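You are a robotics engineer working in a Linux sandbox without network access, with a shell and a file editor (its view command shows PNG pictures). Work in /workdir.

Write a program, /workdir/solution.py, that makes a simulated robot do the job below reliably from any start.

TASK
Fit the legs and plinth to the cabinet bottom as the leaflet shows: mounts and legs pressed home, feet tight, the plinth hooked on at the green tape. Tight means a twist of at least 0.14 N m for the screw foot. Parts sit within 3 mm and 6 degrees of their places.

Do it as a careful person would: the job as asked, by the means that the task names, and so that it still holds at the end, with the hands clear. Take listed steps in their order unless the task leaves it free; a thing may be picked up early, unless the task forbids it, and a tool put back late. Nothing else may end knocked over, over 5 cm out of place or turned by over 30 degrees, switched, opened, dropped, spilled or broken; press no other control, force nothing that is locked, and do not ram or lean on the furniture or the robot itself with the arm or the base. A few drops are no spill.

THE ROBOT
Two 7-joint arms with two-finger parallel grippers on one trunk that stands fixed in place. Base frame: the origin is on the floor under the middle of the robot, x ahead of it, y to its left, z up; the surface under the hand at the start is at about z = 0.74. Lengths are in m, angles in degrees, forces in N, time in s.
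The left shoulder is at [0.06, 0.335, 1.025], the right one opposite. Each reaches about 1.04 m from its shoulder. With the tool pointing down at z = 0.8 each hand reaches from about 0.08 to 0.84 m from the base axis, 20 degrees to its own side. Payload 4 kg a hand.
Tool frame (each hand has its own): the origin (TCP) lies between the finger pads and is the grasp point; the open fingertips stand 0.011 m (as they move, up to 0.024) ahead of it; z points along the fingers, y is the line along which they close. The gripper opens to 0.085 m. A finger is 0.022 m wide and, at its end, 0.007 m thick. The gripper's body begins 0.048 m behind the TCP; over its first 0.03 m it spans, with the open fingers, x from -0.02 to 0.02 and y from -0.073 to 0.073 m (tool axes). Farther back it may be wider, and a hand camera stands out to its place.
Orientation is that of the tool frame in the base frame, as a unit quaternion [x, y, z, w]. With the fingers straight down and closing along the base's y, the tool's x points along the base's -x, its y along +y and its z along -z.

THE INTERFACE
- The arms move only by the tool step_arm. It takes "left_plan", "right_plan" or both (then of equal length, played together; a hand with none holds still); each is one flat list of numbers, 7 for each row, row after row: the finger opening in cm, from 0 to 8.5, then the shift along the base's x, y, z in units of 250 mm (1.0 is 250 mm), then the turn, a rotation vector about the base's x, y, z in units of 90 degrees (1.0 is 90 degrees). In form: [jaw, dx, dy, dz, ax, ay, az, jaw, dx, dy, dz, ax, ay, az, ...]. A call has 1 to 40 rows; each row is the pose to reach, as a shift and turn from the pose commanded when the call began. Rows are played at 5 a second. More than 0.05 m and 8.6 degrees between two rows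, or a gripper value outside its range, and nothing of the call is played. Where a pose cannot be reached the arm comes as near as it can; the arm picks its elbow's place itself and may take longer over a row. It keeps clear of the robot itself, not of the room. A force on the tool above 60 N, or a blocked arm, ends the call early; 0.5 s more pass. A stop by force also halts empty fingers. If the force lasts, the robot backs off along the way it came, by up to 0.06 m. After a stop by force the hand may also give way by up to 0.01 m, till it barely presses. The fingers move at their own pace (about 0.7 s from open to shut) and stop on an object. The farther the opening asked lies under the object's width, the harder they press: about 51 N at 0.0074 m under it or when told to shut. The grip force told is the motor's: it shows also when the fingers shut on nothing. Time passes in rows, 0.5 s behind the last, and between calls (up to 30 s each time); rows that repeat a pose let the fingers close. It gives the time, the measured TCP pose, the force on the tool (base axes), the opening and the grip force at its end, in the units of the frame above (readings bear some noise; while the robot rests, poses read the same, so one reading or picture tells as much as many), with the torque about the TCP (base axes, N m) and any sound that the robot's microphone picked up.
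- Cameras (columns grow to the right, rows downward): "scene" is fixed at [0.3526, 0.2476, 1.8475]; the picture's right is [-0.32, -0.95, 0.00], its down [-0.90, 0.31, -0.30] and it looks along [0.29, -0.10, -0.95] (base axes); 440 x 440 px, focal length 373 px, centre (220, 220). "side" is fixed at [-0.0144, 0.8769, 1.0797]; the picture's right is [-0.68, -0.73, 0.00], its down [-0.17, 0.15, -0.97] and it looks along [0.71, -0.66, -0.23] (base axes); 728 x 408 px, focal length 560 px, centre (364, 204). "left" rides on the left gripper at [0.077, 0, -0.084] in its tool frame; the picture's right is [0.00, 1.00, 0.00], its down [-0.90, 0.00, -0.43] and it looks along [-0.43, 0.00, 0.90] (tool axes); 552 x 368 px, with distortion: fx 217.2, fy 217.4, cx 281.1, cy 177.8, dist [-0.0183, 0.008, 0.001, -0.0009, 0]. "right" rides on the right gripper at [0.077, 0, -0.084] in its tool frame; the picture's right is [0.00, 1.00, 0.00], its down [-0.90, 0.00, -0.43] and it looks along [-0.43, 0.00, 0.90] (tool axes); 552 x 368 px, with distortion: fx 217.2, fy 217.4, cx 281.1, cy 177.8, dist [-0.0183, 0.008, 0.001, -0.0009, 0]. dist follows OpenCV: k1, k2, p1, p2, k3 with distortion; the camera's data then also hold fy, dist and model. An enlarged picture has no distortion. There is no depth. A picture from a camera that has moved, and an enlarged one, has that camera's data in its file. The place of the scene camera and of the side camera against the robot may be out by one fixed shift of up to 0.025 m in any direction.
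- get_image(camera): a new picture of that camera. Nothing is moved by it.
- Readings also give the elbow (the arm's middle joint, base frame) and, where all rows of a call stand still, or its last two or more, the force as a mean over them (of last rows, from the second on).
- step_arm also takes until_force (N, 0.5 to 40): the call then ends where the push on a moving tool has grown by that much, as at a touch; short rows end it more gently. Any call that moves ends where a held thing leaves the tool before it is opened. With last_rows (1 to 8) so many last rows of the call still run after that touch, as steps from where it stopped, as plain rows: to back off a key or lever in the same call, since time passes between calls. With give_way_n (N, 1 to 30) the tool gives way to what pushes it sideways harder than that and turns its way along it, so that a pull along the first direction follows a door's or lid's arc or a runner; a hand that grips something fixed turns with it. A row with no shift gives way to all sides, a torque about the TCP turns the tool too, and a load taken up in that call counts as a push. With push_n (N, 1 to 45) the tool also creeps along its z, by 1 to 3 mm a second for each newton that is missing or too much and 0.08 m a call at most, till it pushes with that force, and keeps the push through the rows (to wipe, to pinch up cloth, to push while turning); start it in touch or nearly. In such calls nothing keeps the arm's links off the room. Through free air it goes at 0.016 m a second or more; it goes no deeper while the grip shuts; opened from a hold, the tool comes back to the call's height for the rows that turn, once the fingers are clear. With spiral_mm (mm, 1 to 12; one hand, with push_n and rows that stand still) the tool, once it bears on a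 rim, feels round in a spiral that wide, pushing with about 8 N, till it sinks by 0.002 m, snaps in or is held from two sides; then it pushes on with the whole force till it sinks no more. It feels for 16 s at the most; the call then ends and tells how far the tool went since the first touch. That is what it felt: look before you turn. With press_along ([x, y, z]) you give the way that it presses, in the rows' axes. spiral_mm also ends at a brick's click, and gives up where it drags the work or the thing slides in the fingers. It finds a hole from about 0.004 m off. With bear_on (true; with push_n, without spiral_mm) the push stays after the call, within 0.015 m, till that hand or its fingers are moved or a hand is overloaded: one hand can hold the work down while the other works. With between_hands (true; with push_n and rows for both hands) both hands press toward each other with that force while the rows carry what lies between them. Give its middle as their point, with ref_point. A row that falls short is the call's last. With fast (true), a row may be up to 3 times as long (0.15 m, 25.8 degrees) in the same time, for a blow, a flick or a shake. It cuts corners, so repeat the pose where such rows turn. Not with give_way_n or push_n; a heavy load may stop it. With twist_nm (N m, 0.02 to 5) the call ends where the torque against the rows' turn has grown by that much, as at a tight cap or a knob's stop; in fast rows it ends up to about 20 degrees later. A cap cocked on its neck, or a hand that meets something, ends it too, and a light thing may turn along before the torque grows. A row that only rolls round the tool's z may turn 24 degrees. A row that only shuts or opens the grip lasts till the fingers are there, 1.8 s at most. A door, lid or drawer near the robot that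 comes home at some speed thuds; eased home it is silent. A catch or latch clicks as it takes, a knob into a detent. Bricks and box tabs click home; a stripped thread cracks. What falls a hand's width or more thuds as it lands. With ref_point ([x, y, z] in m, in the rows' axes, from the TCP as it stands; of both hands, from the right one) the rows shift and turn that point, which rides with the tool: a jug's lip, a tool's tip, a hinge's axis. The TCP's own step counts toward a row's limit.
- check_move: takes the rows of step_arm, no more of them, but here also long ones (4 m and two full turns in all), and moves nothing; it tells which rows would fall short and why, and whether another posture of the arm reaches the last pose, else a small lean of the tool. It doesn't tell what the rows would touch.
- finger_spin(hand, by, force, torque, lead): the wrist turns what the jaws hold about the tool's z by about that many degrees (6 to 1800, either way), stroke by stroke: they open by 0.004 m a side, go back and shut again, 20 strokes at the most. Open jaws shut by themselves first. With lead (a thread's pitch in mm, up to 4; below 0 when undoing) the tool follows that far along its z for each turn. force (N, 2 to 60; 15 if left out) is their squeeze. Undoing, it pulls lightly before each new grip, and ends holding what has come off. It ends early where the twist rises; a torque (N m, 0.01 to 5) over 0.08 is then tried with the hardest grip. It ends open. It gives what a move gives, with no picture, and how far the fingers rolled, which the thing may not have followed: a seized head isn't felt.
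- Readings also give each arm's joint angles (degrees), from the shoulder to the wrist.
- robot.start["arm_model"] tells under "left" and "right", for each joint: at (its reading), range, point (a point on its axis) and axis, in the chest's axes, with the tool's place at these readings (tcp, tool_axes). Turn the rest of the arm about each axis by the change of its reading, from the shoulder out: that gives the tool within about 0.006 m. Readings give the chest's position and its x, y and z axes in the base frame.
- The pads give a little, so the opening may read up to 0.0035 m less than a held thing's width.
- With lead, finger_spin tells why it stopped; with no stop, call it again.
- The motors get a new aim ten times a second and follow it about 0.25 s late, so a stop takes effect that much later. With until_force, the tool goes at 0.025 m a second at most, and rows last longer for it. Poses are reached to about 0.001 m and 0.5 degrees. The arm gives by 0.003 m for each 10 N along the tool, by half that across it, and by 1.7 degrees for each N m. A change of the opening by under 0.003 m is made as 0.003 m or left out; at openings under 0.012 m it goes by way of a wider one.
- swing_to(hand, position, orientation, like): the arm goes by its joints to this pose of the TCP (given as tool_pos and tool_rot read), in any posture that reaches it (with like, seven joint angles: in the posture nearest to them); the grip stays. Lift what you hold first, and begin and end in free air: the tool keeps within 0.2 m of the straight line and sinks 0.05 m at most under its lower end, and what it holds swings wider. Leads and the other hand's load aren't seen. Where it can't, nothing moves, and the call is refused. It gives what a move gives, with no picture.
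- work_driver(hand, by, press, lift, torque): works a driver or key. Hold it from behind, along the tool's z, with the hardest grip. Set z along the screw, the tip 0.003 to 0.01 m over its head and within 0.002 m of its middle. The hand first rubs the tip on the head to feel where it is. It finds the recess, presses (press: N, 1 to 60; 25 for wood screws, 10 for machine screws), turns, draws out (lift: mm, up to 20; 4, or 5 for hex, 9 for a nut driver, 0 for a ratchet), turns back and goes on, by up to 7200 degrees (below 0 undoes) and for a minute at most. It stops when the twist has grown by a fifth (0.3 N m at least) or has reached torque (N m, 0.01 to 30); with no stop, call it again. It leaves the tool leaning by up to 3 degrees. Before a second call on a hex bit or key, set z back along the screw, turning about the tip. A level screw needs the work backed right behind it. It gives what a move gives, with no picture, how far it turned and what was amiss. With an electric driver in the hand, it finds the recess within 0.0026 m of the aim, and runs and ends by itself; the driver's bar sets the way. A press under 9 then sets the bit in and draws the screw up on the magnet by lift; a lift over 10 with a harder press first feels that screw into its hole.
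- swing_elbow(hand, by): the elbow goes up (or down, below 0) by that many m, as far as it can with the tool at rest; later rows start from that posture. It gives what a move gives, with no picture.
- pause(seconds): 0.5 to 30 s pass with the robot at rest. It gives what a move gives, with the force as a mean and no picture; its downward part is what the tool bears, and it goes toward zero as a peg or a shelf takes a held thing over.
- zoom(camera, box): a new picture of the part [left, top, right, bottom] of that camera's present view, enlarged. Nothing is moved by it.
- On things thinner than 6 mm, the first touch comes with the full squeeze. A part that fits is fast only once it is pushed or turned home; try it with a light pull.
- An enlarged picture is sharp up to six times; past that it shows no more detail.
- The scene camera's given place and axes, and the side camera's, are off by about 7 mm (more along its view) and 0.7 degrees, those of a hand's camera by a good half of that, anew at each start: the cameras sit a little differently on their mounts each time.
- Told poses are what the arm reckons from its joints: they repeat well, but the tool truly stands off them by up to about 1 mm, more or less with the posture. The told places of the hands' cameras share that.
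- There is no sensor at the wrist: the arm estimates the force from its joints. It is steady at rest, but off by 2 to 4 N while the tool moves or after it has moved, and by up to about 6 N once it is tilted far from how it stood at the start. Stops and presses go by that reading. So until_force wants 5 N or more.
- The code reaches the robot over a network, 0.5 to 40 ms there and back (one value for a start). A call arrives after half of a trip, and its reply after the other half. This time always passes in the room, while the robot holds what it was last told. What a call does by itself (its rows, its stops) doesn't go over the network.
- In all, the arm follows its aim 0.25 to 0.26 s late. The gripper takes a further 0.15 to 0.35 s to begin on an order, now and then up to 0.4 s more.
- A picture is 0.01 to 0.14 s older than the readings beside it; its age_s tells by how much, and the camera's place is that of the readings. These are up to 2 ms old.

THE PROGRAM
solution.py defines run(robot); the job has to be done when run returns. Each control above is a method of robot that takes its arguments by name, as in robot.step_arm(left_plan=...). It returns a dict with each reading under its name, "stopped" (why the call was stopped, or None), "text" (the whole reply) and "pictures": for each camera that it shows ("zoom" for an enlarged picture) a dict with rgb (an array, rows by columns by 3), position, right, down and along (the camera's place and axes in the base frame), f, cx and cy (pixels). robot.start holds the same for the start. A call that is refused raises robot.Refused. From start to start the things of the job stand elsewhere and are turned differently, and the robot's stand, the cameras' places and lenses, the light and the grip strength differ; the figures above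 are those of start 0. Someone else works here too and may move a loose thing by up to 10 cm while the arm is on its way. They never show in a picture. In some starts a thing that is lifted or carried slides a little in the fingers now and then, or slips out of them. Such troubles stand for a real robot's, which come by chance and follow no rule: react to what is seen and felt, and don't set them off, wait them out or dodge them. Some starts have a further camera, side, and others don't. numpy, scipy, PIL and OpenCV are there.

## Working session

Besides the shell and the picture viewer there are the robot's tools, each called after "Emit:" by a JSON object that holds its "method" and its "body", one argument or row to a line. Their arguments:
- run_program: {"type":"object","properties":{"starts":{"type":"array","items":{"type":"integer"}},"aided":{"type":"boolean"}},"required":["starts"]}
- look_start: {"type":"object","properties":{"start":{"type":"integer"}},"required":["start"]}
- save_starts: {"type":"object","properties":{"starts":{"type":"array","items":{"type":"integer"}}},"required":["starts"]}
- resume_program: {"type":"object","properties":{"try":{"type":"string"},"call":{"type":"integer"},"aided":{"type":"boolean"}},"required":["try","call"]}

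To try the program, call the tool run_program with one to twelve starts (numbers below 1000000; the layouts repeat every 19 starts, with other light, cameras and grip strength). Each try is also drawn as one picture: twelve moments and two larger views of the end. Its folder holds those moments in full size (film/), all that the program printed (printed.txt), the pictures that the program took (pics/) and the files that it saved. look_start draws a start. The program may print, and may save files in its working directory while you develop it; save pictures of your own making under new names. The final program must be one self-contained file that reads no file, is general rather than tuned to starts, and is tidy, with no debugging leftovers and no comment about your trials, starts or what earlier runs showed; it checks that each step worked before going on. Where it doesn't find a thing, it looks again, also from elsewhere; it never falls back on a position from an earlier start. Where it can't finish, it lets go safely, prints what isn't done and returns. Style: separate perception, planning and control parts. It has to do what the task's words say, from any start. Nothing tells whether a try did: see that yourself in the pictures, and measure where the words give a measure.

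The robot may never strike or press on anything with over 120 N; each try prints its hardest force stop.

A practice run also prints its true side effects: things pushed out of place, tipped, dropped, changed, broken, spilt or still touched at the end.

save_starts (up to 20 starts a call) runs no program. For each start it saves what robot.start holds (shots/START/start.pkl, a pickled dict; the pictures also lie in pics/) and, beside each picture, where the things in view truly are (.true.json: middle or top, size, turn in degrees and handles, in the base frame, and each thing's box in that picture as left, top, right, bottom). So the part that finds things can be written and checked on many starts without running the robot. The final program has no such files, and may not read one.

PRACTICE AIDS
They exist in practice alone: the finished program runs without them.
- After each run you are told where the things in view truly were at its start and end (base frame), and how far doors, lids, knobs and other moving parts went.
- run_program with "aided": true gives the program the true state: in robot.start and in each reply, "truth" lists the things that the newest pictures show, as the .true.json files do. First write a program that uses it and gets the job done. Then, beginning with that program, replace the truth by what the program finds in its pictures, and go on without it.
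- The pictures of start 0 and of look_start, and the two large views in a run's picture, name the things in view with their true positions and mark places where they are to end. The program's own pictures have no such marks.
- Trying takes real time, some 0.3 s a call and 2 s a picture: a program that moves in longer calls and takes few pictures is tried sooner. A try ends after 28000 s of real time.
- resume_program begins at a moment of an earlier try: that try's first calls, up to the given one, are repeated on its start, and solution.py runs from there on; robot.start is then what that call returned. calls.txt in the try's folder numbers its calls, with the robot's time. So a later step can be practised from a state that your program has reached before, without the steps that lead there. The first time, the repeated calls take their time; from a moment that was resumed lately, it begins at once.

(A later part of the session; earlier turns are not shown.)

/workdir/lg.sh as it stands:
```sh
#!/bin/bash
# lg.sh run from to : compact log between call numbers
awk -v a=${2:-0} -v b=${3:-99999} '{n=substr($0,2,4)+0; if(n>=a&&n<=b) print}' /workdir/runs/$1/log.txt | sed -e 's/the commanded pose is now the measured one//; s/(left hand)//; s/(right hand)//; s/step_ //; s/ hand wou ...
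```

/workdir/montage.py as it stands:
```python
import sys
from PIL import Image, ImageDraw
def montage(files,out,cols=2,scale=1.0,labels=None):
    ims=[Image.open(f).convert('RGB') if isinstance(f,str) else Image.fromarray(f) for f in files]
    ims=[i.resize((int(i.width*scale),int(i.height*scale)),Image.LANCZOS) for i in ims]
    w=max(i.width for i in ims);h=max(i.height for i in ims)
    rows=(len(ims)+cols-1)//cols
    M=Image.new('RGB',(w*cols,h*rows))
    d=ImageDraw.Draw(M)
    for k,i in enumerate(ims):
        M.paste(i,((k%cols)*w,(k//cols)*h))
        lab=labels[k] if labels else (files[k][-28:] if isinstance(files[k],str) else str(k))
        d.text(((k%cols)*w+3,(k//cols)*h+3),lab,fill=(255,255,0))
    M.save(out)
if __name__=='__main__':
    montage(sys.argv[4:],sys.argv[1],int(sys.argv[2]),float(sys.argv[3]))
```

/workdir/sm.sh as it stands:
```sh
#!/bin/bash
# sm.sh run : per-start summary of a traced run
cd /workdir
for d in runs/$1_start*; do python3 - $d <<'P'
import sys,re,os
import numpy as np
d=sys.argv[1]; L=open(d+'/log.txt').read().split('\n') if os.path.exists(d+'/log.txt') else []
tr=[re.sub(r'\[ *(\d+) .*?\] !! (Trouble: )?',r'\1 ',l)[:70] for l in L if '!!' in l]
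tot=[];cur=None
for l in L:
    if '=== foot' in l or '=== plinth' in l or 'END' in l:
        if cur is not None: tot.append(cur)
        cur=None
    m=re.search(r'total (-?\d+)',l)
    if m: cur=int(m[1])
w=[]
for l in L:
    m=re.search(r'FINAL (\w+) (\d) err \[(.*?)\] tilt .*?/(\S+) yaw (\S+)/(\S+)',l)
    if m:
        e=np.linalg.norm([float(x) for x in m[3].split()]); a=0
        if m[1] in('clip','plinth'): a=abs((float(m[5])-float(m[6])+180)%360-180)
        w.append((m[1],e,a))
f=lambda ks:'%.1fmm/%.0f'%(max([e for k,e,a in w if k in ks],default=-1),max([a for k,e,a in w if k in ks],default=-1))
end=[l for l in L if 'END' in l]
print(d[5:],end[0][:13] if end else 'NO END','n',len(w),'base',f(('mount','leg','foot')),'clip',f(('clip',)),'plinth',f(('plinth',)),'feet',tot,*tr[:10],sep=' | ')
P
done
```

Emit:
{"method": "run_program", "body": {
  "starts": [41,43,44,51,54,55,56,46,52,48,50,49],
  "aided": true
}}

```text
start 41: the program ran to its end; ended at 1564 s after 916 calls; force stops 0; side effects: none; picture: runs/023_start41/film.png
truly, at the start (base frame, m): cabinet bottom panel middle [0.648, 0.161, 0.749], turned -86.0 degrees; plinth clip middle [0.487, -0.202, 0.747], turned -17.0 degrees; plinth clip middle [0.889, -0.135, 0.747], turned -155.0 degrees; plinth board middle [0.688, -0.285, 0.808], turned -89.0 degrees; leg mount middle [0.51, 0.44, 0.764], turned -90.0 degrees; cabinet leg middle [0.569, 0.531, 0.756], turned 21.0 degrees; screw foot middle [0.506, -0.12, 0.756], turned -86.0 degrees; leg mount middle [0.596, 0.44, 0.764], turned -90.0 degrees; cabinet leg middle [0.533, 0.633, 0.756], turned 33.0 degrees; screw foot middle [0.672, -0.185, 0.756], turned -83.0 degrees; leg mount middle [0.73, 0.484, 0.76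], turned -17.0 degrees; cabinet leg middle [0.712, 0.589, 0.756], turned -109.0 degrees; screw foot middle [0.771, -0.147, 0.756], turned 18.0 degrees; leg mount middle [0.876, 0.469, 0.76], turned 177.0 degrees; cabinet leg middle [0.824, 0.632, 0.756], turned 78.0 degrees; screw foot middle [0.592, -0.384, 0.756], turned -176.0 degrees
truly, at the end (base frame, m): cabinet bottom panel middle [0.646, 0.16, 0.749], turned -85.0 degrees; plinth clip middle [0.745, 0.004, 0.793], turned -84.0 degrees; plinth clip middle [0.576, -0.011, 0.793], turned -87.0 degrees; plinth board middle [0.663, -0.04, 0.82], turned -85.0 degrees; leg mount middle [0.716, 0.322, 0.766], turned -85.0 degrees; cabinet leg middle [0.716, 0.322, 0.823], turned 100.0 degrees; screw foot middle [0.716, 0.322, 0.88], turned -35.0 degrees; leg mount middle [0.744, 0.014, 0.766], turned -115.0 degrees; cabinet leg middle [0.744, 0.014, 0.823], turned 85.0 degrees; screw foot middle [0.744, 0.014, 0.88], turned -108.0 degrees; leg mount middle [0.575, -0.002, 0.766], turned 148.0 degrees; cabinet leg middle [0.575, -0.002, 0.823], turned 66.0 degrees; screw foot middle [0.547, 0.307, 0.88], turned 24.0 degrees; leg mount middle [0.547, 0.307, 0.766], turned 48.0 degrees; cabinet leg middle [0.547, 0.307, 0.823], turned -77.0 degrees; screw foot middle [0.575, -0.002, 0.88], turned 158.0 degrees

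start 43: the program ran to its end; ended at 1506 s after 896 calls; force stops 0; side effects: none; picture: runs/023_start43/film.png
truly, at the start (base frame, m): cabinet bottom panel middle [0.654, 0.118, 0.749], turned -91.0 degrees; plinth clip middle [0.496, -0.326, 0.747], turned 5.0 degrees; plinth clip middle [0.791, -0.267, 0.747], turned 7.0 degrees; plinth board middle [0.681, -0.333, 0.808], turned -93.0 degrees; leg mount middle [0.49, 0.392, 0.764], turned -91.0 degrees; cabinet leg middle [0.522, 0.53, 0.756], turned 34.0 degrees; screw foot middle [0.56, -0.203, 0.756], turned -83.0 degrees; leg mount middle [0.576, 0.391, 0.764], turned -91.0 degrees; cabinet leg middle [0.691, 0.473, 0.756], turned 178.0 degrees; screw foot middle [0.696, -0.444, 0.756], turned -119.0 degrees; leg mount middle [0.662, 0.389, 0.764], turned -91.0 degrees; cabinet leg middle [0.666, 0.621, 0.756], turned 88.0 degrees; screw foot middle [0.669, -0.159, 0.756], turned -17.0 degrees; leg mount middle [0.826, 0.424, 0.76], turned 85.0 degrees; cabinet leg middle [0.925, 0.448, 0.756], turned 67.0 degrees; screw foot middle [0.768, -0.185, 0.756], turned -64.0 degrees
truly, at the end (base frame, m): cabinet bottom panel middle [0.655, 0.117, 0.749], turned -91.0 degrees; plinth clip middle [0.738, -0.049, 0.793], turned -90.0 degrees; plinth clip middle [0.567, -0.046, 0.793], turned -92.0 degrees; plinth board middle [0.652, -0.082, 0.82], turned -91.0 degrees; leg mount middle [0.567, -0.036, 0.766], turned -30.0 degrees; cabinet leg middle [0.737, -0.039, 0.823], turned 150.0 degrees; screw foot middle [0.742, 0.271, 0.88], turned -38.0 degrees; leg mount middle [0.742, 0.271, 0.766], turned 30.0 degrees; cabinet leg middle [0.567, -0.036, 0.823], turned 75.0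 degrees; screw foot middle [0.567, -0.036, 0.88], turned 103.0 degrees; leg mount middle [0.572, 0.274, 0.766], turned -154.0 degrees; cabinet leg middle [0.742, 0.271, 0.823], turned 86.0 degrees; screw foot middle [0.737, -0.039, 0.88], turned -3.0 degrees; leg mount middle [0.737, -0.039, 0.766], turned 54.0 degrees; cabinet leg middle [0.572, 0.274, 0.823], turned -66.0 degrees; screw foot middle [0.572, 0.274, 0.88], turned -63.0 degrees
[335] Trouble: the leg slipped out of the fingers.

start 44: the program ran to its end; ended at 1367 s after 865 calls; force stops 0; side effects: none; picture: runs/023_start44/film.png
truly, at the start (base frame, m): cabinet bottom panel middle [0.636, 0.248, 0.749], turned -88.0 degrees; plinth clip middle [0.665, -0.298, 0.747], turned 179.0 degrees; plinth clip middle [0.675, -0.114, 0.747], turned -5.0 degrees; plinth board middle [0.664, -0.196, 0.808], turned -91.0 degrees; leg mount middle [0.542, 0.537, 0.764], turned -90.0 degrees; cabinet leg middle [0.48, 0.644, 0.756], turned -107.0 degrees; screw foot middle [0.496, -0.11, 0.756], turned 43.0 degrees; leg mount middle [0.628, 0.537, 0.764], turned -90.0 degrees; cabinet leg middle [0.547, 0.681, 0.756], turned -89.0 degrees; screw foot middle [0.584, -0.04, 0.756], turned -97.0 degrees; leg mount middle [0.714, 0.537, 0.764], turned -90.0 degrees; cabinet leg middle [0.623, 0.694, 0.756], turned -50.0 degrees; screw foot middle [0.701, -0.038, 0.756], turned -93.0 degrees; leg mount middle [0.8, 0.537, 0.764], turned -90.0 degrees; cabinet leg middle [0.832, 0.735, 0.756], turned -164.0 degrees; screw foot middle [0.817, -0.05, 0.756], turned -120.0 degrees
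truly, at the end (base frame, m): cabinet bottom panel middle [0.636, 0.248, 0.749], turned -87.0 degrees; plinth clip middle [0.558, 0.08, 0.793], turned -83.0 degrees; plinth clip middle [0.728, 0.087, 0.793], turned -88.0 degrees; plinth board middle [0.664, -0.196, 0.808], turned -91.0 degrees; leg mount middle [0.728, 0.097, 0.766], turned 18.0 degrees; cabinet leg middle [0.713, 0.407, 0.823], turned 107.0 degrees; screw foot middle [0.713, 0.407, 0.88], turned 90.0 degrees; leg mount middle [0.713, 0.407, 0.766], turned -116.0 degrees; cabinet leg middle [0.558, 0.089, 0.823], turned 63.0 degrees; screw foot middle [0.558, 0.089, 0.88], turned -95.0 degrees; leg mount middle [0.558, 0.089, 0.766], turned -118.0 degrees; cabinet leg middle [0.728, 0.097, 0.823], turned 79.0 degrees; screw foot middle [0.728, 0.097, 0.88], turned -76.0 degrees; leg mount middle [0.544, 0.399, 0.766], turned -176.0 degrees; cabinet leg middle [0.544, 0.399, 0.823], turned 77.0 degrees; screw foot middle [0.595, 0.484, 0.767], turned 117.0 degrees
[668] Trouble: the foot slipped out of the fingers.
[683] Trouble: the foot is not where it was.
[698] Trouble: the foot is not where it was.
[714] Trouble: the foot is not where it was.
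[756] Trouble: the foot is not where it was.
[774] Trouble: the foot is not where it was.
[790] Trouble: the foot is not where it was.
[859] Trouble: the foot is not where it was.
[861] Not done: foot at the near hole away from the tape; plinth

start 51: the program ran to its end; ended at 1543 s after 920 calls; force stops 0; side effects: none; picture: runs/023_start51/film.png
truly, at the start (base frame, m): cabinet bottom panel middle [0.607, 0.256, 0.749], turned -88.0 degrees; plinth clip middle [0.609, -0.27, 0.747], turned 11.0 degrees; plinth clip middle [0.688, -0.114, 0.747], turned -142.0 degrees; plinth board middle [0.617, -0.185, 0.808], turned -90.0 degrees; leg mount middle [0.451, 0.544, 0.76], turned -161.0 degrees; cabinet leg middle [0.532, 0.719, 0.756], turned 87.0 degrees; screw foot middle [0.475, -0.047, 0.756], turned 133.0 degrees; leg mount middle [0.597, 0.527, 0.764], turned -91.0 degrees; cabinet leg middle [0.62, 0.723, 0.756], turned 64.0 degrees; screw foot middle [0.571, -0.012, 0.756], turned 90.0 degrees; leg mount middle [0.683, 0.526, 0.764], turned -91.0 degrees; cabinet leg middle [0.62, 0.608, 0.756], turned -10.0 degrees; screw foot middle [0.683, -0.03, 0.756], turned -94.0 degrees; leg mount middle [0.831, 0.627, 0.76], turned 125.0 degrees; cabinet leg middle [0.738, 0.681, 0.756], turned 83.0 degrees; screw foot middle [0.876, -0.039, 0.756], turned -33.0 degrees
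truly, at the end (base frame, m): cabinet bottom panel middle [0.608, 0.26, 0.749], turned -88.0 degrees; plinth clip middle [0.697, 0.098, 0.793], turned -87.0 degrees; plinth clip middle [0.528, 0.094, 0.793], turned -87.0 degrees; plinth board middle [0.612, 0.061, 0.82], turned -88.0 degrees; leg mount middle [0.527, 0.103, 0.766], turned 151.0 degrees; cabinet leg middle [0.688, 0.417, 0.823], turned 94.0 degrees; screw foot middle [0.527, 0.103, 0.88], turned -2.0 degrees; leg mount middle [0.697, 0.108, 0.766], turned -45.0 degrees; cabinet leg middle [0.527, 0.103, 0.823], turned 58.0 degrees; screw foot middle [0.688, 0.417, 0.88], turned 1.0 degrees; leg mount middle [0.688, 0.417, 0.766], turned 165.0 degrees; cabinet leg middle [0.697, 0.108, 0.823], turned 82.0 degrees; screw foot middle [0.697, 0.108, 0.88], turned -78.0 degrees; leg mount middle [0.518, 0.413, 0.766], turned 5.0 degrees; cabinet leg middle [0.518, 0.413, 0.823], turned 91.0 degrees; screw foot middle [0.518, 0.413, 0.88], turned -2.0 degrees

start 54: the program ran to its end; ended at 1466 s after 874 calls; force stops 0; side effects: none; picture: runs/023_start54/film.png
truly, at the start (base frame, m): cabinet bottom panel middle [0.64, 0.148, 0.749], turned -91.0 degrees; plinth clip middle [0.612, -0.213, 0.747], turned 171.0 degrees; plinth clip middle [0.691, -0.211, 0.747], turned 2.0 degrees; plinth board middle [0.58, -0.286, 0.808], turned -83.0 degrees; leg mount middle [0.476, 0.473, 0.76], turned -92.0 degrees; cabinet leg middle [0.519, 0.558, 0.756], turned 140.0 degrees; screw foot middle [0.509, -0.129, 0.756], turned -125.0 degrees; leg mount middle [0.584, 0.43, 0.764], turned -88.0 degrees; cabinet leg middle [0.62, 0.587, 0.756], turned -119.0 degrees; screw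 foot middle [0.603, -0.14, 0.756], turned -98.0 degrees; leg mount middle [0.67, 0.433, 0.764], turned -88.0 degrees; cabinet leg middle [0.745, 0.623, 0.756], turned 8.0 degrees; screw foot middle [0.769, -0.153, 0.756], turned 90.0 degrees; leg mount middle [0.907, 0.403, 0.76], turned -54.0 degrees; cabinet leg middle [0.914, 0.604, 0.756], turned -86.0 degrees; screw foot middle [0.783, -0.26, 0.756], turned 168.0 degrees
truly, at the end (base frame, m): cabinet bottom panel middle [0.64, 0.149, 0.749], turned -91.0 degrees; plinth clip middle [0.722, -0.017, 0.793], turned -90.0 degrees; plinth clip middle [0.552, -0.013, 0.793], turned -91.0 degrees; plinth board middle [0.636, -0.05, 0.82], turned -91.0 degrees; leg mount middle [0.722, -0.007, 0.766], turned 136.0 degrees; cabinet leg middle [0.722, -0.007, 0.823], turned 89.0 degrees; screw foot middle [0.728, 0.303, 0.88], turned -81.0 degrees; leg mount middle [0.728, 0.303, 0.766], turned -132.0 degrees; cabinet leg middle [0.728, 0.303, 0.823], turned 104.0 degrees; screw foot middle [0.552, -0.004, 0.88], turned -114.0 degrees; leg mount middle [0.552, -0.004, 0.766], turned -164.0 degrees; cabinet leg middle [0.552, -0.004, 0.823], turned -71.0 degrees; screw foot middle [0.722, -0.007, 0.88], turned 103.0 degrees; leg mount middle [0.558, 0.306, 0.766], turned -175.0 degrees; cabinet leg middle [0.558, 0.306, 0.823], turned 29.0 degrees; screw foot middle [0.558, 0.306, 0.88], turned -43.0 degrees
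[358] Trouble: the clip slipped out of the fingers.

start 55: the program ran to its end; ended at 1374 s after 817 calls; force stops 0; side effects: none; picture: runs/023_start55/film.png
truly, at the start (base frame, m): cabinet bottom panel middle [0.636, 0.111, 0.749], turned -89.0 degrees; plinth clip middle [0.505, -0.234, 0.747], turned 44.0 degrees; plinth clip middle [0.698, -0.419, 0.747], turned -82.0 degrees; plinth board middle [0.685, -0.33, 0.808], turned -85.0 degrees; leg mount middle [0.503, 0.434, 0.76], turned 162.0 degrees; cabinet leg middle [0.589, 0.627, 0.756], turned 80.0 degrees; screw foot middle [0.907, -0.218, 0.756], turned -164.0 degrees; leg mount middle [0.593, 0.382, 0.764], turned -90.0 degrees; cabinet leg middle [0.636, 0.481, 0.756], turned 114.0 degrees; screw foot middle [0.597, -0.181, 0.756], turned 1.0 degrees; leg mount middle [0.679, 0.382, 0.764], turned -90.0 degrees; cabinet leg middle [0.709, 0.47, 0.756], turned 141.0 degrees; screw foot middle [0.676, -0.185, 0.756], turned -91.0 degrees; leg mount middle [0.831, 0.407, 0.76], turned -51.0 degrees; cabinet leg middle [0.915, 0.406, 0.756], turned -45.0 degrees; screw foot middle [0.756, -0.158, 0.756], turned 8.0 degrees
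truly, at the end (base frame, m): cabinet bottom panel middle [0.637, 0.111, 0.749], turned -90.0 degrees; plinth clip middle [0.553, -0.054, 0.793], turned -89.0 degrees; plinth clip middle [0.723, -0.054, 0.793], turned -90.0 degrees; plinth board middle [0.637, -0.087, 0.82], turned -90.0 degrees; leg mount middle [0.722, -0.044, 0.766], turned 56.0 degrees; cabinet leg middle [0.552, 0.266, 0.823], turned 90.0 degrees; screw foot middle [0.552, 0.266, 0.88], turned -88.0 degrees; leg mount middle [0.722, 0.266, 0.766], turned -74.0 degrees; cabinet leg middle [0.722, -0.044, 0.823], turned 90.0 degrees; screw foot middle [0.722, -0.044, 0.88], turned 2.0 degrees; leg mount middle [0.552, -0.044, 0.766], turned -74.0 degrees; cabinet leg middle [0.722, 0.266, 0.823], turned 105.0 degrees; screw foot middle [0.722, 0.266, 0.88], turned -47.0 degrees; leg mount middle [0.552, 0.266, 0.766], turned -170.0 degrees; cabinet leg middle [0.552, -0.044, 0.823], turned -69.0 degrees; screw foot middle [0.552, -0.044, 0.88], turned 24.0 degrees
[410] Trouble: the fingers did not find the part.

start 56: the program ran to its end; ended at 1424 s after 857 calls; force stops 0; side effects: none; picture: runs/023_start56/film.png
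truly, at the start (base frame, m): cabinet bottom panel middle [0.637, 0.167, 0.749], turned -92.0 degrees; plinth clip middle [0.447, 0.121, 0.747], turned 97.0 degrees; plinth clip middle [0.59, -0.2, 0.747], turned 3.0 degrees; plinth board middle [0.596, -0.274, 0.808], turned -92.0 degrees; leg mount middle [0.508, 0.448, 0.764], turned -92.0 degrees; cabinet leg middle [0.51, 0.588, 0.756], turned 105.0 degrees; screw foot middle [0.53, -0.116, 0.756], turned -60.0 degrees; leg mount middle [0.594, 0.445, 0.764], turned -92.0 degrees; cabinet leg middle [0.595, 0.605, 0.756], turned 82.0 degrees; screw foot middle [0.624, -0.384, 0.756], turned 74.0 degrees; leg mount middle [0.68, 0.443, 0.764], turned -92.0 degrees; cabinet leg middle [0.652, 0.556, 0.8], turned -91.0 degrees; screw foot middle [0.67, -0.118, 0.756], turned 24.0 degrees; leg mount middle [0.957, 0.378, 0.76], turned 47.0 degrees; cabinet leg middle [0.788, 0.568, 0.756], turned 154.0 degrees; screw foot middle [0.775, -0.201, 0.756], turned 170.0 degrees
truly, at the end (base frame, m): cabinet bottom panel middle [0.631, 0.171, 0.749], turned -94.0 degrees; plinth clip middle [0.704, 0.001, 0.793], turned -94.0 degrees; plinth clip middle [0.535, 0.013, 0.793], turned -94.0 degrees; plinth board middle [0.617, -0.027, 0.82], turned -94.0 degrees; leg mount middle [0.727, 0.319, 0.766], turned 144.0 degrees; cabinet leg middle [0.727, 0.319, 0.823], turned 102.0 degrees; screw foot middle [0.705, 0.01, 0.88], turned -50.0 degrees; leg mount middle [0.535, 0.023, 0.766], turned -170.0 degrees; cabinet leg middle [0.558, 0.332, 0.823], turned 102.0 degrees; screw foot middle [0.535, 0.023, 0.88], turned -139.0 degrees; leg mount middle [0.705, 0.01, 0.766], turned -125.0 degrees; cabinet leg middle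 [0.705, 0.01, 0.823], turned -14.0 degrees; screw foot middle [0.727, 0.319, 0.88], turned 49.0 degrees; leg mount middle [0.558, 0.332, 0.766], turned -36.0 degrees; cabinet leg middle [0.535, 0.023, 0.823], turned 38.0 degrees; screw foot middle [0.558, 0.332, 0.88], turned -89.0 degrees

start 46: the program ran to its end; ended at 1524 s after 907 calls; force stops 0; side effects: none; picture: runs/023_start46/film.png
truly, at the start (base frame, m): cabinet bottom panel middle [0.652, 0.237, 0.749], turned -89.0 degrees; plinth clip middle [0.56, -0.115, 0.747], turned 0.0 degrees; plinth clip middle [0.627, -0.316, 0.747], turned 66.0 degrees; plinth board middle [0.634, -0.203, 0.808], turned -92.0 degrees; leg mount middle [0.501, 0.524, 0.764], turned -86.0 degrees; cabinet leg middle [0.595, 0.711, 0.756], turned -134.0 degrees; screw foot middle [0.473, -0.097, 0.756], turned 49.0 degrees; leg mount middle [0.587, 0.53, 0.764], turned -86.0 degrees; cabinet leg middle [0.641, 0.696, 0.756], turned -145.0 degrees; screw foot middle [0.442, 0.001, 0.756], turned 98.0 degrees; leg mount middle [0.672, 0.536, 0.764], turned -86.0 degrees; cabinet leg middle [0.724, 0.653, 0.756], turned 44.0 degrees; screw foot middle [0.628, -0.042, 0.756], turned -100.0 degrees; leg mount middle [0.836, 0.624, 0.76], turned 30.0 degrees; cabinet leg middle [0.805, 0.743, 0.756], turned -30.0 degrees; screw foot middle [0.717, -0.05, 0.756], turned 18.0 degrees
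truly, at the end (base frame, m): cabinet bottom panel middle [0.652, 0.234, 0.749], turned -89.0 degrees; plinth clip middle [0.739, 0.071, 0.793], turned -89.0 degrees; plinth clip middle [0.569, 0.069, 0.793], turned -89.0 degrees; plinth board middle [0.655, 0.035, 0.82], turned -89.0 degrees; leg mount middle [0.734, 0.391, 0.766], turned 20.0 degrees; cabinet leg middle [0.564, 0.388, 0.823], turned 85.0 degrees; screw foot middle [0.739, 0.081, 0.88], turned 79.0 degrees; leg mount middle [0.739, 0.081, 0.766], turned 20.0 degrees; cabinet leg middle [0.569, 0.078, 0.823], turned 90.0 degrees; screw foot middle [0.569, 0.078, 0.88], turned 113.0 degrees; leg mount middle [0.569, 0.078, 0.766], turned 172.0 degrees; cabinet leg middle [0.734, 0.391, 0.823], turned 144.0 degrees; screw foot middle [0.734, 0.391, 0.88], turned -55.0 degrees; leg mount middle [0.564, 0.388, 0.766], turned -104.0 degrees; cabinet leg middle [0.739, 0.081, 0.823], turned 61.0 degrees; screw foot middle [0.564, 0.388, 0.88], turned 48.0 degrees

start 52: the program ran to its end; ended at 1406 s after 867 calls; force stops 0; side effects: none; picture: runs/023_start52/film.png
truly, at the start (base frame, m): cabinet bottom panel middle [0.655, 0.105, 0.749], turned -89.0 degrees; plinth clip middle [0.643, -0.268, 0.747], turned 41.0 degrees; plinth clip middle [0.902, -0.216, 0.747], turned -123.0 degrees; plinth board middle [0.64, -0.34, 0.808], turned -90.0 degrees; leg mount middle [0.459, 0.406, 0.76], turned 104.0 degrees; cabinet leg middle [0.493, 0.602, 0.756], turned 148.0 degrees; screw foot middle [0.451, -0.031, 0.756], turned -58.0 degrees; leg mount middle [0.596, 0.39, 0.764], turned -90.0 degrees; cabinet leg middle [0.579, 0.472, 0.756], turned 158.0 degrees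; screw foot middle [0.592, -0.464, 0.756], turned -91.0 degrees; leg mount middle [0.695, 0.478, 0.76], turned 26.0 degrees; cabinet leg middle [0.638, 0.607, 0.756], turned -174.0 degrees; screw foot middle [0.691, -0.179, 0.756], turned 151.0 degrees; leg mount middle [0.805, 0.447, 0.76], turned 131.0 degrees; cabinet leg middle [0.829, 0.581, 0.756], turned -67.0 degrees; screw foot middle [0.503, -0.185, 0.756], turned -148.0 degrees
truly, at the end (base frame, m): cabinet bottom panel middle [0.657, 0.104, 0.749], turned -89.0 degrees; plinth clip middle [0.577, -0.062, 0.793], turned -88.0 degrees; plinth clip middle [0.746, -0.058, 0.793], turned -88.0 degrees; plinth board middle [0.662, -0.095, 0.82], turned -89.0 degrees; leg mount middle [0.746, -0.049, 0.766], turned -155.0 degrees; cabinet leg middle [0.746, -0.049, 0.823], turned 90.0 degrees; screw foot middle [0.568, 0.257, 0.88], turned -26.0 degrees; leg mount middle [0.576, -0.053, 0.766], turned -149.0 degrees; cabinet leg middle [0.738, 0.261, 0.823], turned 106.0 degrees; screw foot middle [0.576, -0.053, 0.88], turned -43.0 degrees; leg mount middle [0.738, 0.261, 0.766], turned 41.0 degrees; cabinet leg middle [0.576, -0.053, 0.823], turned 61.0 degrees; screw foot middle [0.746, -0.049, 0.88], turned 152.0 degrees; leg mount middle [0.568, 0.257, 0.766], turned -2.0 degrees; cabinet leg middle [0.568, 0.257, 0.823], turned 47.0 degrees; screw foot middle [0.738, 0.261, 0.88], turned -101.0 degrees
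[71] Trouble: the left hand did not arrive: out of reach.

start 48: the program ran to its end; ended at 2132 s after 1396 calls; force stops 0; side effects: none; picture: runs/023_start48/film.png
truly, at the start (base frame, m): cabinet bottom panel middle [0.655, 0.113, 0.749], turned -89.0 degrees; plinth clip middle [0.669, -0.173, 0.747], turned -113.0 degrees; plinth clip middle [0.707, -0.271, 0.747], turned 7.0 degrees; plinth board middle [0.64, -0.339, 0.808], turned -90.0 degrees; leg mount middle [0.474, 0.399, 0.76], turned -84.0 degrees; cabinet leg middle [0.53, 0.515, 0.756], turned -45.0 degrees; screw foot middle [0.475, -0.102, 0.756], turned -92.0 degrees; leg mount middle [0.619, 0.391, 0.764], turned -91.0 degrees; cabinet leg middle [0.612, 0.509, 0.756], turned 150.0 degrees; screw foot middle [0.557, -0.168, 0.756], turned -110.0 degrees; leg mount middle [0.705, 0.389, 0.764], turned -91.0 degrees; cabinet leg middle [0.714, 0.524, 0.756], turned 160.0 degrees; screw foot middle [0.713, -0.441, 0.756], turned -29.0 degrees; leg mount middle [0.791, 0.387, 0.764], turned -91.0 degrees; cabinet leg middle [0.874, 0.53, 0.756], turned -36.0 degrees; screw foot middle [0.845, -0.212, 0.756], turned -175.0 degrees
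truly, at the end (base frame, m): cabinet bottom panel middle [0.657, 0.113, 0.749], turned -88.0 degrees; plinth clip middle [0.587, -0.047, 0.793], turned -15.0 degrees; plinth clip middle [0.748, -0.05, 0.793], turned -88.0 degrees; plinth board middle [0.64, -0.339, 0.808], turned -90.0 degrees; leg mount middle [0.747, -0.04, 0.766], turned 36.0 degrees; cabinet leg middle [0.747, -0.04, 0.823], turned 77.0 degrees; screw foot middle [0.738, 0.27, 0.88], turned -60.0 degrees; leg mount middle [0.577, -0.045, 0.766], turned -59.0 degrees; cabinet leg middle [0.738, 0.27, 0.823], turned 91.0 degrees; screw foot middle [0.747, -0.04, 0.88], turned 163.0 degrees; leg mount middle [0.738, 0.27, 0.766], turned 15.0 degrees; cabinet leg middle [0.577, -0.045, 0.823], turned 58.0 degrees; screw foot middle [0.577, -0.045, 0.88], turned 17.0 degrees; leg mount middle [0.568, 0.265, 0.766], turned 166.0 degrees; cabinet leg middle [0.568, 0.265, 0.823], turned 49.0 degrees; screw foot middle [0.822, -0.165, 0.756], turned 78.0 degrees
[348] Trouble: the clip slipped out of the fingers.
[367] Trouble: the clip slipped out of the fingers.
[446] Trouble: the clip slipped out of the fingers.
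[497] Trouble: the foot slipped out of the fingers.
[705] Trouble: the foot slipped out of the fingers.
[720] Trouble: the foot is not where it was.
[744] Trouble: the foot is not where it was.
[885] Trouble: the foot is not where it was.
[957] Trouble: the foot is not where it was.
[1029] Trouble: the foot is not where it was.
[1102] Trouble: the foot is not where it was.
[1174] Trouble: the foot is not where it was.
[1246] Trouble: the foot is not where it was.
[1318] Trouble: the foot is not where it was.
[1390] Trouble: the foot is not where it was.
[1392] Not done: foot at the near hole away from the tape; plinth

start 50: the program ran to its end; ended at 1504 s after 892 calls; force stops 0; side effects: none; picture: runs/023_start50/film.png
truly, at the start (base frame, m): cabinet bottom panel middle [0.654, 0.154, 0.749], turned -92.0 degrees; plinth clip middle [0.462, -0.026, 0.747], turned -55.0 degrees; plinth clip middle [0.652, -0.157, 0.747], turned 175.0 degrees; plinth board middle [0.641, -0.298, 0.808], turned -84.0 degrees; leg mount middle [0.489, 0.438, 0.76], turned 104.0 degrees; cabinet leg middle [0.449, 0.523, 0.756], turned 47.0 degrees; screw foot middle [0.509, -0.121, 0.756], turned -109.0 degrees; leg mount middle [0.61, 0.508, 0.76], turned 6.0 degrees; cabinet leg middle [0.566, 0.615, 0.756], turned 30.0 degrees; screw foot middle [0.543, -0.207, 0.756], turned -81.0 degrees; leg mount middle [0.713, 0.424, 0.764], turned -91.0 degrees; cabinet leg middle [0.669, 0.633, 0.756], turned 78.0 degrees; screw foot middle [0.729, -0.134, 0.756], turned -87.0 degrees; leg mount middle [0.799, 0.423, 0.764], turned -91.0 degrees; cabinet leg middle [0.846, 0.563, 0.756], turned 163.0 degrees; screw foot middle [0.824, -0.213, 0.756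], turned 26.0 degrees
truly, at the end (base frame, m): cabinet bottom panel middle [0.642, 0.135, 0.749], turned -88.0 degrees; plinth clip middle [0.563, -0.032, 0.793], turned -87.0 degrees; plinth clip middle [0.732, -0.026, 0.793], turned -89.0 degrees; plinth board middle [0.65, -0.064, 0.82], turned -88.0 degrees; leg mount middle [0.722, 0.293, 0.766], turned -122.0 degrees; cabinet leg middle [0.722, 0.293, 0.823], turned 107.0 degrees; screw foot middle [0.563, -0.023, 0.88], turned 177.0 degrees; leg mount middle [0.732, -0.017, 0.766], turned -38.0 degrees; cabinet leg middle [0.563, -0.023, 0.823], turned -37.0 degrees; screw foot middle [0.722, 0.293, 0.88], turned -34.0 degrees; leg mount middle [0.563, -0.023, 0.766], turned -103.0 degrees; cabinet leg middle [0.552, 0.287, 0.823], turned 95.0 degrees; screw foot middle [0.732, -0.017, 0.88], turned -70.0 degrees; leg mount middle [0.552, 0.287, 0.766], turned -166.0 degrees; cabinet leg middle [0.732, -0.017, 0.823], turned 108.0 degrees; screw foot middle [0.552, 0.287, 0.88], turned 133.0 degrees
[162] Trouble: the mount slipped out of the fingers.

start 49: the program ran to its end; ended at 1580 s after 925 calls; force stops 0; side effects: none; picture: runs/023_start49/film.png
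truly, at the start (base frame, m): cabinet bottom panel middle [0.62, 0.215, 0.749], turned -92.0 degrees; plinth clip middle [0.591, -0.341, 0.747], turned -145.0 degrees; plinth clip middle [0.716, -0.182, 0.747], turned -9.0 degrees; plinth board middle [0.635, -0.245, 0.808], turned -92.0 degrees; leg mount middle [0.51, 0.49, 0.764], turned -90.0 degrees; cabinet leg middle [0.554, 0.578, 0.756], turned -160.0 degrees; screw foot middle [0.484, -0.088, 0.756], turned -93.0 degrees; leg mount middle [0.596, 0.49, 0.764], turned -90.0 degrees; cabinet leg middle [0.576, 0.698, 0.756], turned -15.0 degrees; screw foot middle [0.57, -0.081, 0.756], turned -111.0 degrees; leg mount middle [0.682, 0.49, 0.764], turned -90.0 degrees; cabinet leg middle [0.709, 0.615, 0.756], turned -103.0 degrees; screw foot middle [0.693, -0.095, 0.756], turned -87.0 degrees; leg mount middle [0.812, 0.531, 0.76], turned -162.0 degrees; cabinet leg middle [0.846, 0.623, 0.756], turned 118.0 degrees; screw foot middle [0.835, -0.183, 0.756], turned -82.0 degrees
truly, at the end (base frame, m): cabinet bottom panel middle [0.647, 0.203, 0.749], turned -82.0 degrees; plinth clip middle [0.753, 0.052, 0.793], turned -81.0 degrees; plinth clip middle [0.584, 0.029, 0.793], turned -82.0 degrees; plinth board middle [0.674, 0.006, 0.82], turned -82.0 degrees; leg mount middle [0.752, 0.061, 0.766], turned 8.0 degrees; cabinet leg middle [0.752, 0.061, 0.823], turned 97.0 degrees; screw foot middle [0.752, 0.061, 0.88], turned -55.0 degrees; leg mount middle [0.71, 0.368, 0.766], turned 23.0 degrees; cabinet leg middle [0.583, 0.038, 0.823], turned 93.0 degrees; screw foot middle [0.71, 0.368, 0.88], turned 92.0 degrees; leg mount middle [0.583, 0.038, 0.766], turned -112.0 degrees; cabinet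 leg middle [0.71, 0.368, 0.823], turned 111.0 degrees; screw foot middle [0.583, 0.038, 0.88], turned 72.0 degrees; leg mount middle [0.542, 0.346, 0.766], turned 77.0 degrees; cabinet leg middle [0.542, 0.346, 0.823], turned 119.0 degrees; screw foot middle [0.542, 0.346, 0.88], turned 1.0 degrees
[197] Trouble: the fingers did not find the part.
```

```bash
cd /workdir && ./sm.sh 023
```

```text
023_start41 | [ 915 1564.0] | n | 15 | base | 1.2mm/0 | clip | 0.9mm/2 | plinth | 1.6mm/0 | feet | [1082, 1081, 1081, 1079]
023_start43 | [ 895 1506.0] | n | 15 | base | 1.1mm/0 | clip | 0.7mm/1 | plinth | 0.9mm/0 | feet | [1078, 1079, 1078, 1078] | 335 the leg slipped out of the fingers.
023_start44 | [ 864 1367.0] | n | 13 | base | 0.9mm/0 | clip | 1.0mm/4 | plinth | -1.0mm/-1 | feet | [1079, 1081, 1080] | 668 the foot slipped out of the fingers. | 683 the foot is not where it was. | 698 the foot is not where it was. | 714 the foot is not where it was. | 756 the foot is not where it was. | 774 the foot is not where it was. | 790 the foot is not where it was. | 859 the foot is not where it was. | 861 Not done: foot at the near hole away from the tape; plinth
023_start46 | [ 906 1524.1] | n | 15 | base | 1.0mm/0 | clip | 1.4mm/0 | plinth | 0.9mm/0 | feet | [1081, 1080, 1080, 1079]
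023_start48 | [1395 2132.4] | n | 13 | base | 1.0mm/0 | clip | 12.5mm/73 | plinth | -1.0mm/-1 | feet | [1081, 1080, 1080] | 348 the clip slipped out of the fingers. | 367 the clip slipped out of the fingers. | 446 the clip slipped out of the fingers. | 497 the foot slipped out of the fingers. | 705 the foot slipped out of the fingers. | 720 the foot is not where it was. | 744 the foot is not where it was. | 885 the foot is not where it was. | 957 the foot is not where it was. | 1029 the foot is not where it was.
023_start49 | [ 924 1579.7] | n | 15 | base | 1.0mm/0 | clip | 1.0mm/1 | plinth | 1.2mm/0 | feet | [1081, 1066, 1084, 1079] | 197 the fingers did not find the part.
023_start50 | [ 891 1504.2] | n | 15 | base | 0.9mm/0 | clip | 1.0mm/1 | plinth | 1.4mm/0 | feet | [1079, 1081, 1080, 1079] | 162 the mount slipped out of the fingers.
023_start51 | [ 919 1542.8] | n | 15 | base | 1.0mm/0 | clip | 1.2mm/1 | plinth | 1.9mm/0 | feet | [1083, 1073, 1080, 1082]
023_start52 | [ 866 1406.1] | n | 15 | base | 0.7mm/0 | clip | 1.2mm/1 | plinth | 0.9mm/0 | feet | [1076, 1081, 1080, 1080] | 71 the left hand did not arrive: out of reach.
023_start54 | [ 873 1465.8] | n | 15 | base | 0.9mm/0 | clip | 1.2mm/1 | plinth | 0.9mm/0 | feet | [1079, 1081, 1080, 1079] | 358 the clip slipped out of the fingers.
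023_start55 | [ 816 1374.0] | n | 15 | base | 0.7mm/0 | clip | 1.0mm/1 | plinth | 1.9mm/0 | feet | [1079, 1081, 1078, 1080] | 410 the fingers did not find the part.
023_start56 | [ 856 1424.5] | n | 15 | base | 0.9mm/0 | clip | 0.9mm/0 | plinth | 1.5mm/0 | feet | [1080, 1082, 1078, 1079]
```

```bash
cd /workdir && W=200 ./lg.sh 023_start44 655 865 | head -50; ls runs/023_start44 | grep "^v0[678]" | tr '\n' ' '; echo;  W=200 ./lg.sh 023_start48 690 960 | grep -v "step_\|check" | head -50
```

```text
[ 655 1071.0] survey panel err [-0.9 -0.1 0.1] yaw 2.58/3.0 loose p f missing [0, 0, 0, 0, 0] leaflet True rack True
[ 655 1071.0] plan foot [816.6 -50.2 756.4] L cost 0.4 lean 30 w 0.0564 final True cpu 0.3
[ 661 1082.1] refind foot sup 1.20 moved [ 0.7 -0.3 0.4] err [ 0.3 -0.5 0.9] tilt 0.0/0 yaw 160.3/-120.0
[ 668 1093.7] l {} [660.7 371.1 974.4] F [0.7, -0.1, 1.5] M [0.1, 0.1, 0.13] w 0.0459 | in row 4 : the held thing left the tool; | heard: thud 
[ 668 1093.7] !! Trouble: the foot slipped out of the fingers.
[ 670 1097.3] === foot 2 attempt 1
[ 678 1103.1] survey panel err [-0.9 -0.1 0.1] yaw 2.57/3.0 loose p f missing [0, 0, 0, 0, 0] leaflet True rack True
[ 678 1103.1] plan foot [595.3 484.6 764.7] L cost 2.3 lean 11 w 0.0564 final True cpu 0.1
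[ 683 1111.5] refind foot None
[ 683 1111.5] !! Trouble: the foot is not where it was.
[ 685 1115.1] === foot 2 attempt 2
[ 693 1121.4] survey panel err [-0.9 -0.1 0.1] yaw 2.57/3.0 loose p f f missing [0, 0, 0, 0, 0] leaflet True rack True
[ 693 1121.4] plan foot [595.3 484.6 764.7] L cost 2.3 lean 11 w 0.0564 final True cpu 0.1
[ 698 1129.7] refind foot None
[ 698 1129.7] !! Trouble: the foot is not where it was.
[ 700 1133.5] === foot 2 attempt 3
[ 708 1139.9] survey panel err [-0.9 -0.1 0.1] yaw 2.57/3.0 loose p f missing [0, 0, 0, 0, 0] leaflet True rack True
[ 708 1139.9] plan foot [ 451.5 -420.1 764.8] L cost 0.5 lean 40 w 0.0564 final True cpu 0.1
[ 714 1155.7] refind foot None
[ 714 1155.7] !! Trouble: the foot is not where it was.
[ 716 1159.5] === foot 2 attempt 4
[ 725 1168.5] survey panel err [-0.9 -0.1 0.1] yaw 2.57/3.0 loose p f f missing [0, 0, 0, 1, 0] leaflet True rack True
[ 730 1177.5] search []
[ 734 1181.0] search []
[ 738 1184.2] search []
[ 742 1188.4] search []
[ 746 1192.5] search ['foot err [ -61.3 -497.3 -115.4] tilt 70.0/0 yaw -89.9/-95.0']
[ 746 1192.5] plan foot [ 451.3 -420.2 764.8] L cost 4.3 lean 42 w 0.0564 final True cpu 2.8
[ 756 1214.5] refind foot None
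[ 756 1214.5] !! Trouble: the foot is not where it was.
[ 758 1219.1] === foot 2 attempt 5
[ 767 1228.1] survey panel err [-0.9 -0.1 0.1] yaw 2.57/3.0 loose p f f f missing [0, 0, 0, 0, 0] leaflet True rack True
[ 767 1228.1] plan foot [ 451.3 -420.2 764.8] L cost 4.3 lean 42 w 0.0564 final True cpu 2.7
[ 774 1246.2] refind foot None
[ 774 1246.2] !! Trouble: the foot is not where it was.
[ 776 1250.4] === foot 2 attempt 6
[ 785 1259.1] survey panel err [-0.9 -0.1 0.1] yaw 2.57/3.0 loose p f f f missing [0, 0, 0, 0, 0] leaflet True rack True
[ 785 1259.1] plan foot [ 496.7 -408.3 764.6] R cost 4.9 lean 38 w 0.0564 final False cpu 3.0
[ 790 1270.4] refind foot None
[ 790 1270.4] !! Trouble: the foot is not where it was.
[ 792 1274.2] r {'until_force': 15} [ 575.3 -416.7 868.7] F [-0.3, -0.8, 1.9] M [0.09, 0.03, 0.14] w 0.0813 | | ('SHORT', [-7.6, 70.4, -3.4, 28.9, 8.0, 117.4, 84.5])
[ 792 1274.2] === foot 2 attempt 7
[ 800 1281.7] survey panel err [-0.9 -0.1 0.1] yaw 2.57/3.0 loose p f f missing [0, 0, 0, 1, 0] leaflet True rack True
[ 805 1292.2] search []
[ 809 1295.4] search []
[ 813 1298.7] search []
[ 817 1302.8] search []
[ 821 1306.9] search ['foot err [ -61.1 -497.3 -115.4] tilt 70.0/0 yaw -89.7/-95.0']
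[ 825 1311.2] search []
[ 833 1325.0] search []
v0655_survey.jpg v0661_refind.jpg v0678_survey.jpg v0683_refind.jpg v0693_survey.jpg v0698_refind.jpg v0708_survey.jpg v0714_refind.jpg v0725_survey.jpg v0730_search.jpg v0734_search.jpg v0738_search.jpg v0742_search.jpg v0746_search.jpg v0756_refind.jpg v0767_survey.jpg v0774_refind.jpg v0785_survey.jpg v0790_refind.jpg v0800_survey.jpg v0805_search.jpg v0809_search.jpg v0813_search.jpg v0817_search.jpg v0821_search.jpg v0825_search.jpg v0833_search.jpg v0838_search.jpg v0843_search.jpg v0847_search.jpg v0851_search.jpg v0855_search.jpg v0859_refind.jpg 
[ 694 1135.5] survey panel err [ 0.4 -1.2 -0.6] yaw 1.62/2.0 loose p f f missing [0, 0, 0, 0, 0] leaflet True rack True
[ 694 1135.5] plan foot [ 844.6 -212.4 755.8] R cost 0.4 lean 30 w 0.0564 final True cpu 0.3
[ 699 1146.7] refind foot sup 1.20 moved [ 0.3 0.8 -0. ] err [-0.1 0.4 -0.3] tilt 0.0/0 yaw 87.1/-175.0
[ 705 1156.0] r {} [ 764.8 -180.6 847.1] F [-4.0, 1.1, -1.8] M [-0.08, -0.66, -0.39] w 0.0446 | in row 4 : the held thing left the tool; | 
[ 705 1156.0] !! Trouble: the foot slipped out of the fingers.
[ 707 1159.3] === foot 0 attempt 1
[ 715 1165.8] survey panel err [ 0.4 -1.2 -0.6] yaw 1.62/2.0 loose p f f missing [0, 0, 0, 0, 0] leaflet True rack True
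[ 715 1165.8] plan foot [ 812.8 -161.1 755.8] R cost 0.2 lean 15 w 0.0564 final True cpu 0.3
[ 720 1178.5] refind foot None
[ 720 1178.5] !! Trouble: the foot is not where it was.
[ 722 1182.2] === foot 0 attempt 2
[ 730 1188.8] survey panel err [ 0.4 -1.2 -0.6] yaw 1.62/2.0 loose p f f missing [0, 0, 0, 1, 0] leaflet True rack True
[ 735 1197.9] search []
[ 739 1202.6] search ['foot err [-317.1 -396.1 11.6] tilt 90.0/180 yaw -20.1/78.0']
[ 739 1202.6] plan foot [ 448.7 -575.8 755.8] R cost 5.2 lean 30 w 0.0564 final False cpu 2.8
[ 744 1215.5] refind foot None
[ 744 1215.5] !! Trouble: the foot is not where it was.
[ 746 1219.3] === foot 0 attempt 3
[ 754 1227.8] survey panel err [ 0.4 -1.2 -0.6] yaw 1.62/2.0 loose p f f f missing [0, 0, 0, 1, 0] leaflet True rack True
[ 759 1236.1] search []
[ 763 1240.5] search []
[ 767 1243.5] search []
[ 772 1249.3] search ['foot err [ 0.3 0.7 -1. ] tilt 70.0/71 yaw 5.0/113.0']
[ 772 1249.3] plan foot [822.3 -86.3 764. ] R cost 4.5 lean 28 w 0.0564 final False cpu 2.7
[ 776 1256.8] refind foot sup 1.16 moved [-0.2 -0. 0.2] err [ 0.1 0.7 -0.8] tilt 70.0/71 yaw 4.3/113.0
[ 784 1271.0] held foot shift [-0.3 -0.1 -0.4] turn [-0. 0. -0.1] err [ 0.4 0.4 -0.3] tilt 69.9/70 yaw 90.2/-175.0 | before err [ 0.6 0.8 -0.6] tilt 69.9/70 yaw 90.1/-175.0
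[ 789 1278.5] plan foot [659.1 51.8 782.1] L cost 0.5 lean 40 w 0.0564 final True cpu 0.2
[ 797 1293.2] refind foot sup 1.20 moved [-6.2 -1.6 0. ] err [ 0.8 -1.8 -0.8] tilt 70.0/71 yaw 96.1/-175.0
[ 805 1307.7] held foot shift [ 0.2 0.4 -0.3] turn [-0. -0. 0.] err [-0.3 -1.3 -0.7] tilt 0.2/1 yaw -104.7/17.0 | before err [-0.6 -1.7 -0.9] tilt 0.2/1 yaw -91.7/17.0
[ 806 1307.7] sight 0 True [ 0.2 -0.4 -0. ] panel err [ 0.6 -1.6 -0.6] yaw 1.62/2.0
[ 818 1331.7] sight 0 True [0.2 0.6 0. ] panel err [ 0.8 -1. -0.6] yaw 1.62/2.0
[ 854 1433.7] twisted 99.9 of 119 False true 100 total 1062 z 0.88
[ 858 1443.5] r {'twist_nm': 0.27} [577.1 -45.6 897.8] F [-2.5, -0.9, -1.6] M [0.21, -0.54, -0.15] w 0.0551 | in row 10 : the torque grew by the amount asked; | 
[ 858 1443.5] twisted 18.9 of 19 True true 17 total 1079 z 0.88
[ 862 1448.7] r {'twist_nm': 0.27} [576.9 -44.9 897.7] F [-0.8, -0.1, -0.8] M [0.22, -0.36, 0.04] w 0.0548 | in row 2 : the torque grew by the amount asked; | 
[ 862 1448.7] twisted 1.2 of -0 True true 1 total 1080 z 0.88
[ 866 1453.2] r {'twist_nm': 0.27} [577. -45.1 896.9] F [-2.2, 1.5, -2.2] M [-0.19, -0.47, -0.04] w 0.0548 | in row 2 : the torque grew by the amount asked; | 
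[ 866 1453.2] twisted 0.4 of -1 True true 0 total 1080 z 0.88
[ 870 1457.8] r {'twist_nm': 0.27} [576.9 -45.1 897.1] F [-1.1, 0.3, -1.5] M [-0.09, -0.33, -0.09] w 0.0548 | in row 2 : the torque grew by the amount asked; | 
[ 870 1457.8] twisted 0.4 of -2 True true 0 total 1080 z 0.88
[ 872 1460.8] === foot 2 attempt 0
[ 880 1466.6] survey panel err [ 0.3 -1.2 -0.6] yaw 1.60/2.0 loose p f f f missing [0, 0, 0, 0, 0] leaflet True rack True
[ 880 1466.6] plan foot [ 504.9 -561.1 767.6] R cost 1.8 lean 31 w 0.0564 final True cpu 0.1
[ 885 1475.0] refind foot None
[ 885 1475.0] !! Trouble: the foot is not where it was.
[ 887 1478.9] r {'until_force': 15} [ 574.6 -567.5 866.8] F [0.4, -1.1, -0.8] M [0.03, -0.19, -0.2] w 0.0805 | | ('SHORT', [-18.8, 73.4, 10.2, 18.8, 1.0, 117.4, 1.8])
[ 887 1478.9] === foot 2 attempt 1
[ 895 1484.6] survey panel err [ 0.3 -1.2 -0.6] yaw 1.60/2.0 loose p f f missing [0, 0, 0, 1, 0] leaflet True rack True
[ 900 1492.9] search []
[ 904 1497.3] search ['foot err [-325.8 -398.9 11.6] tilt 90.0/180 yaw 89.2/78.0']
```

```bash
cd /workdir && R=runs/023_start44; python3 montage.py view/a.jpg 3 0.62 $R/v0678_survey.jpg $R/v0683_refind.jpg $R/v0708_survey.jpg $R/v0714_refind.jpg $R/v0746_search.jpg $R/v0767_survey.jpg; R=runs/023_start48; python3 montage.py view/b.jpg 3 0.62 $R/v0715_survey.jpg $R/v0720_refind.jpg $R/v0730_survey.jpg $R/v0739_search.jpg $R/v0744_refind.jpg $R/v0880_survey.jpg
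```

```text
(no output)
```

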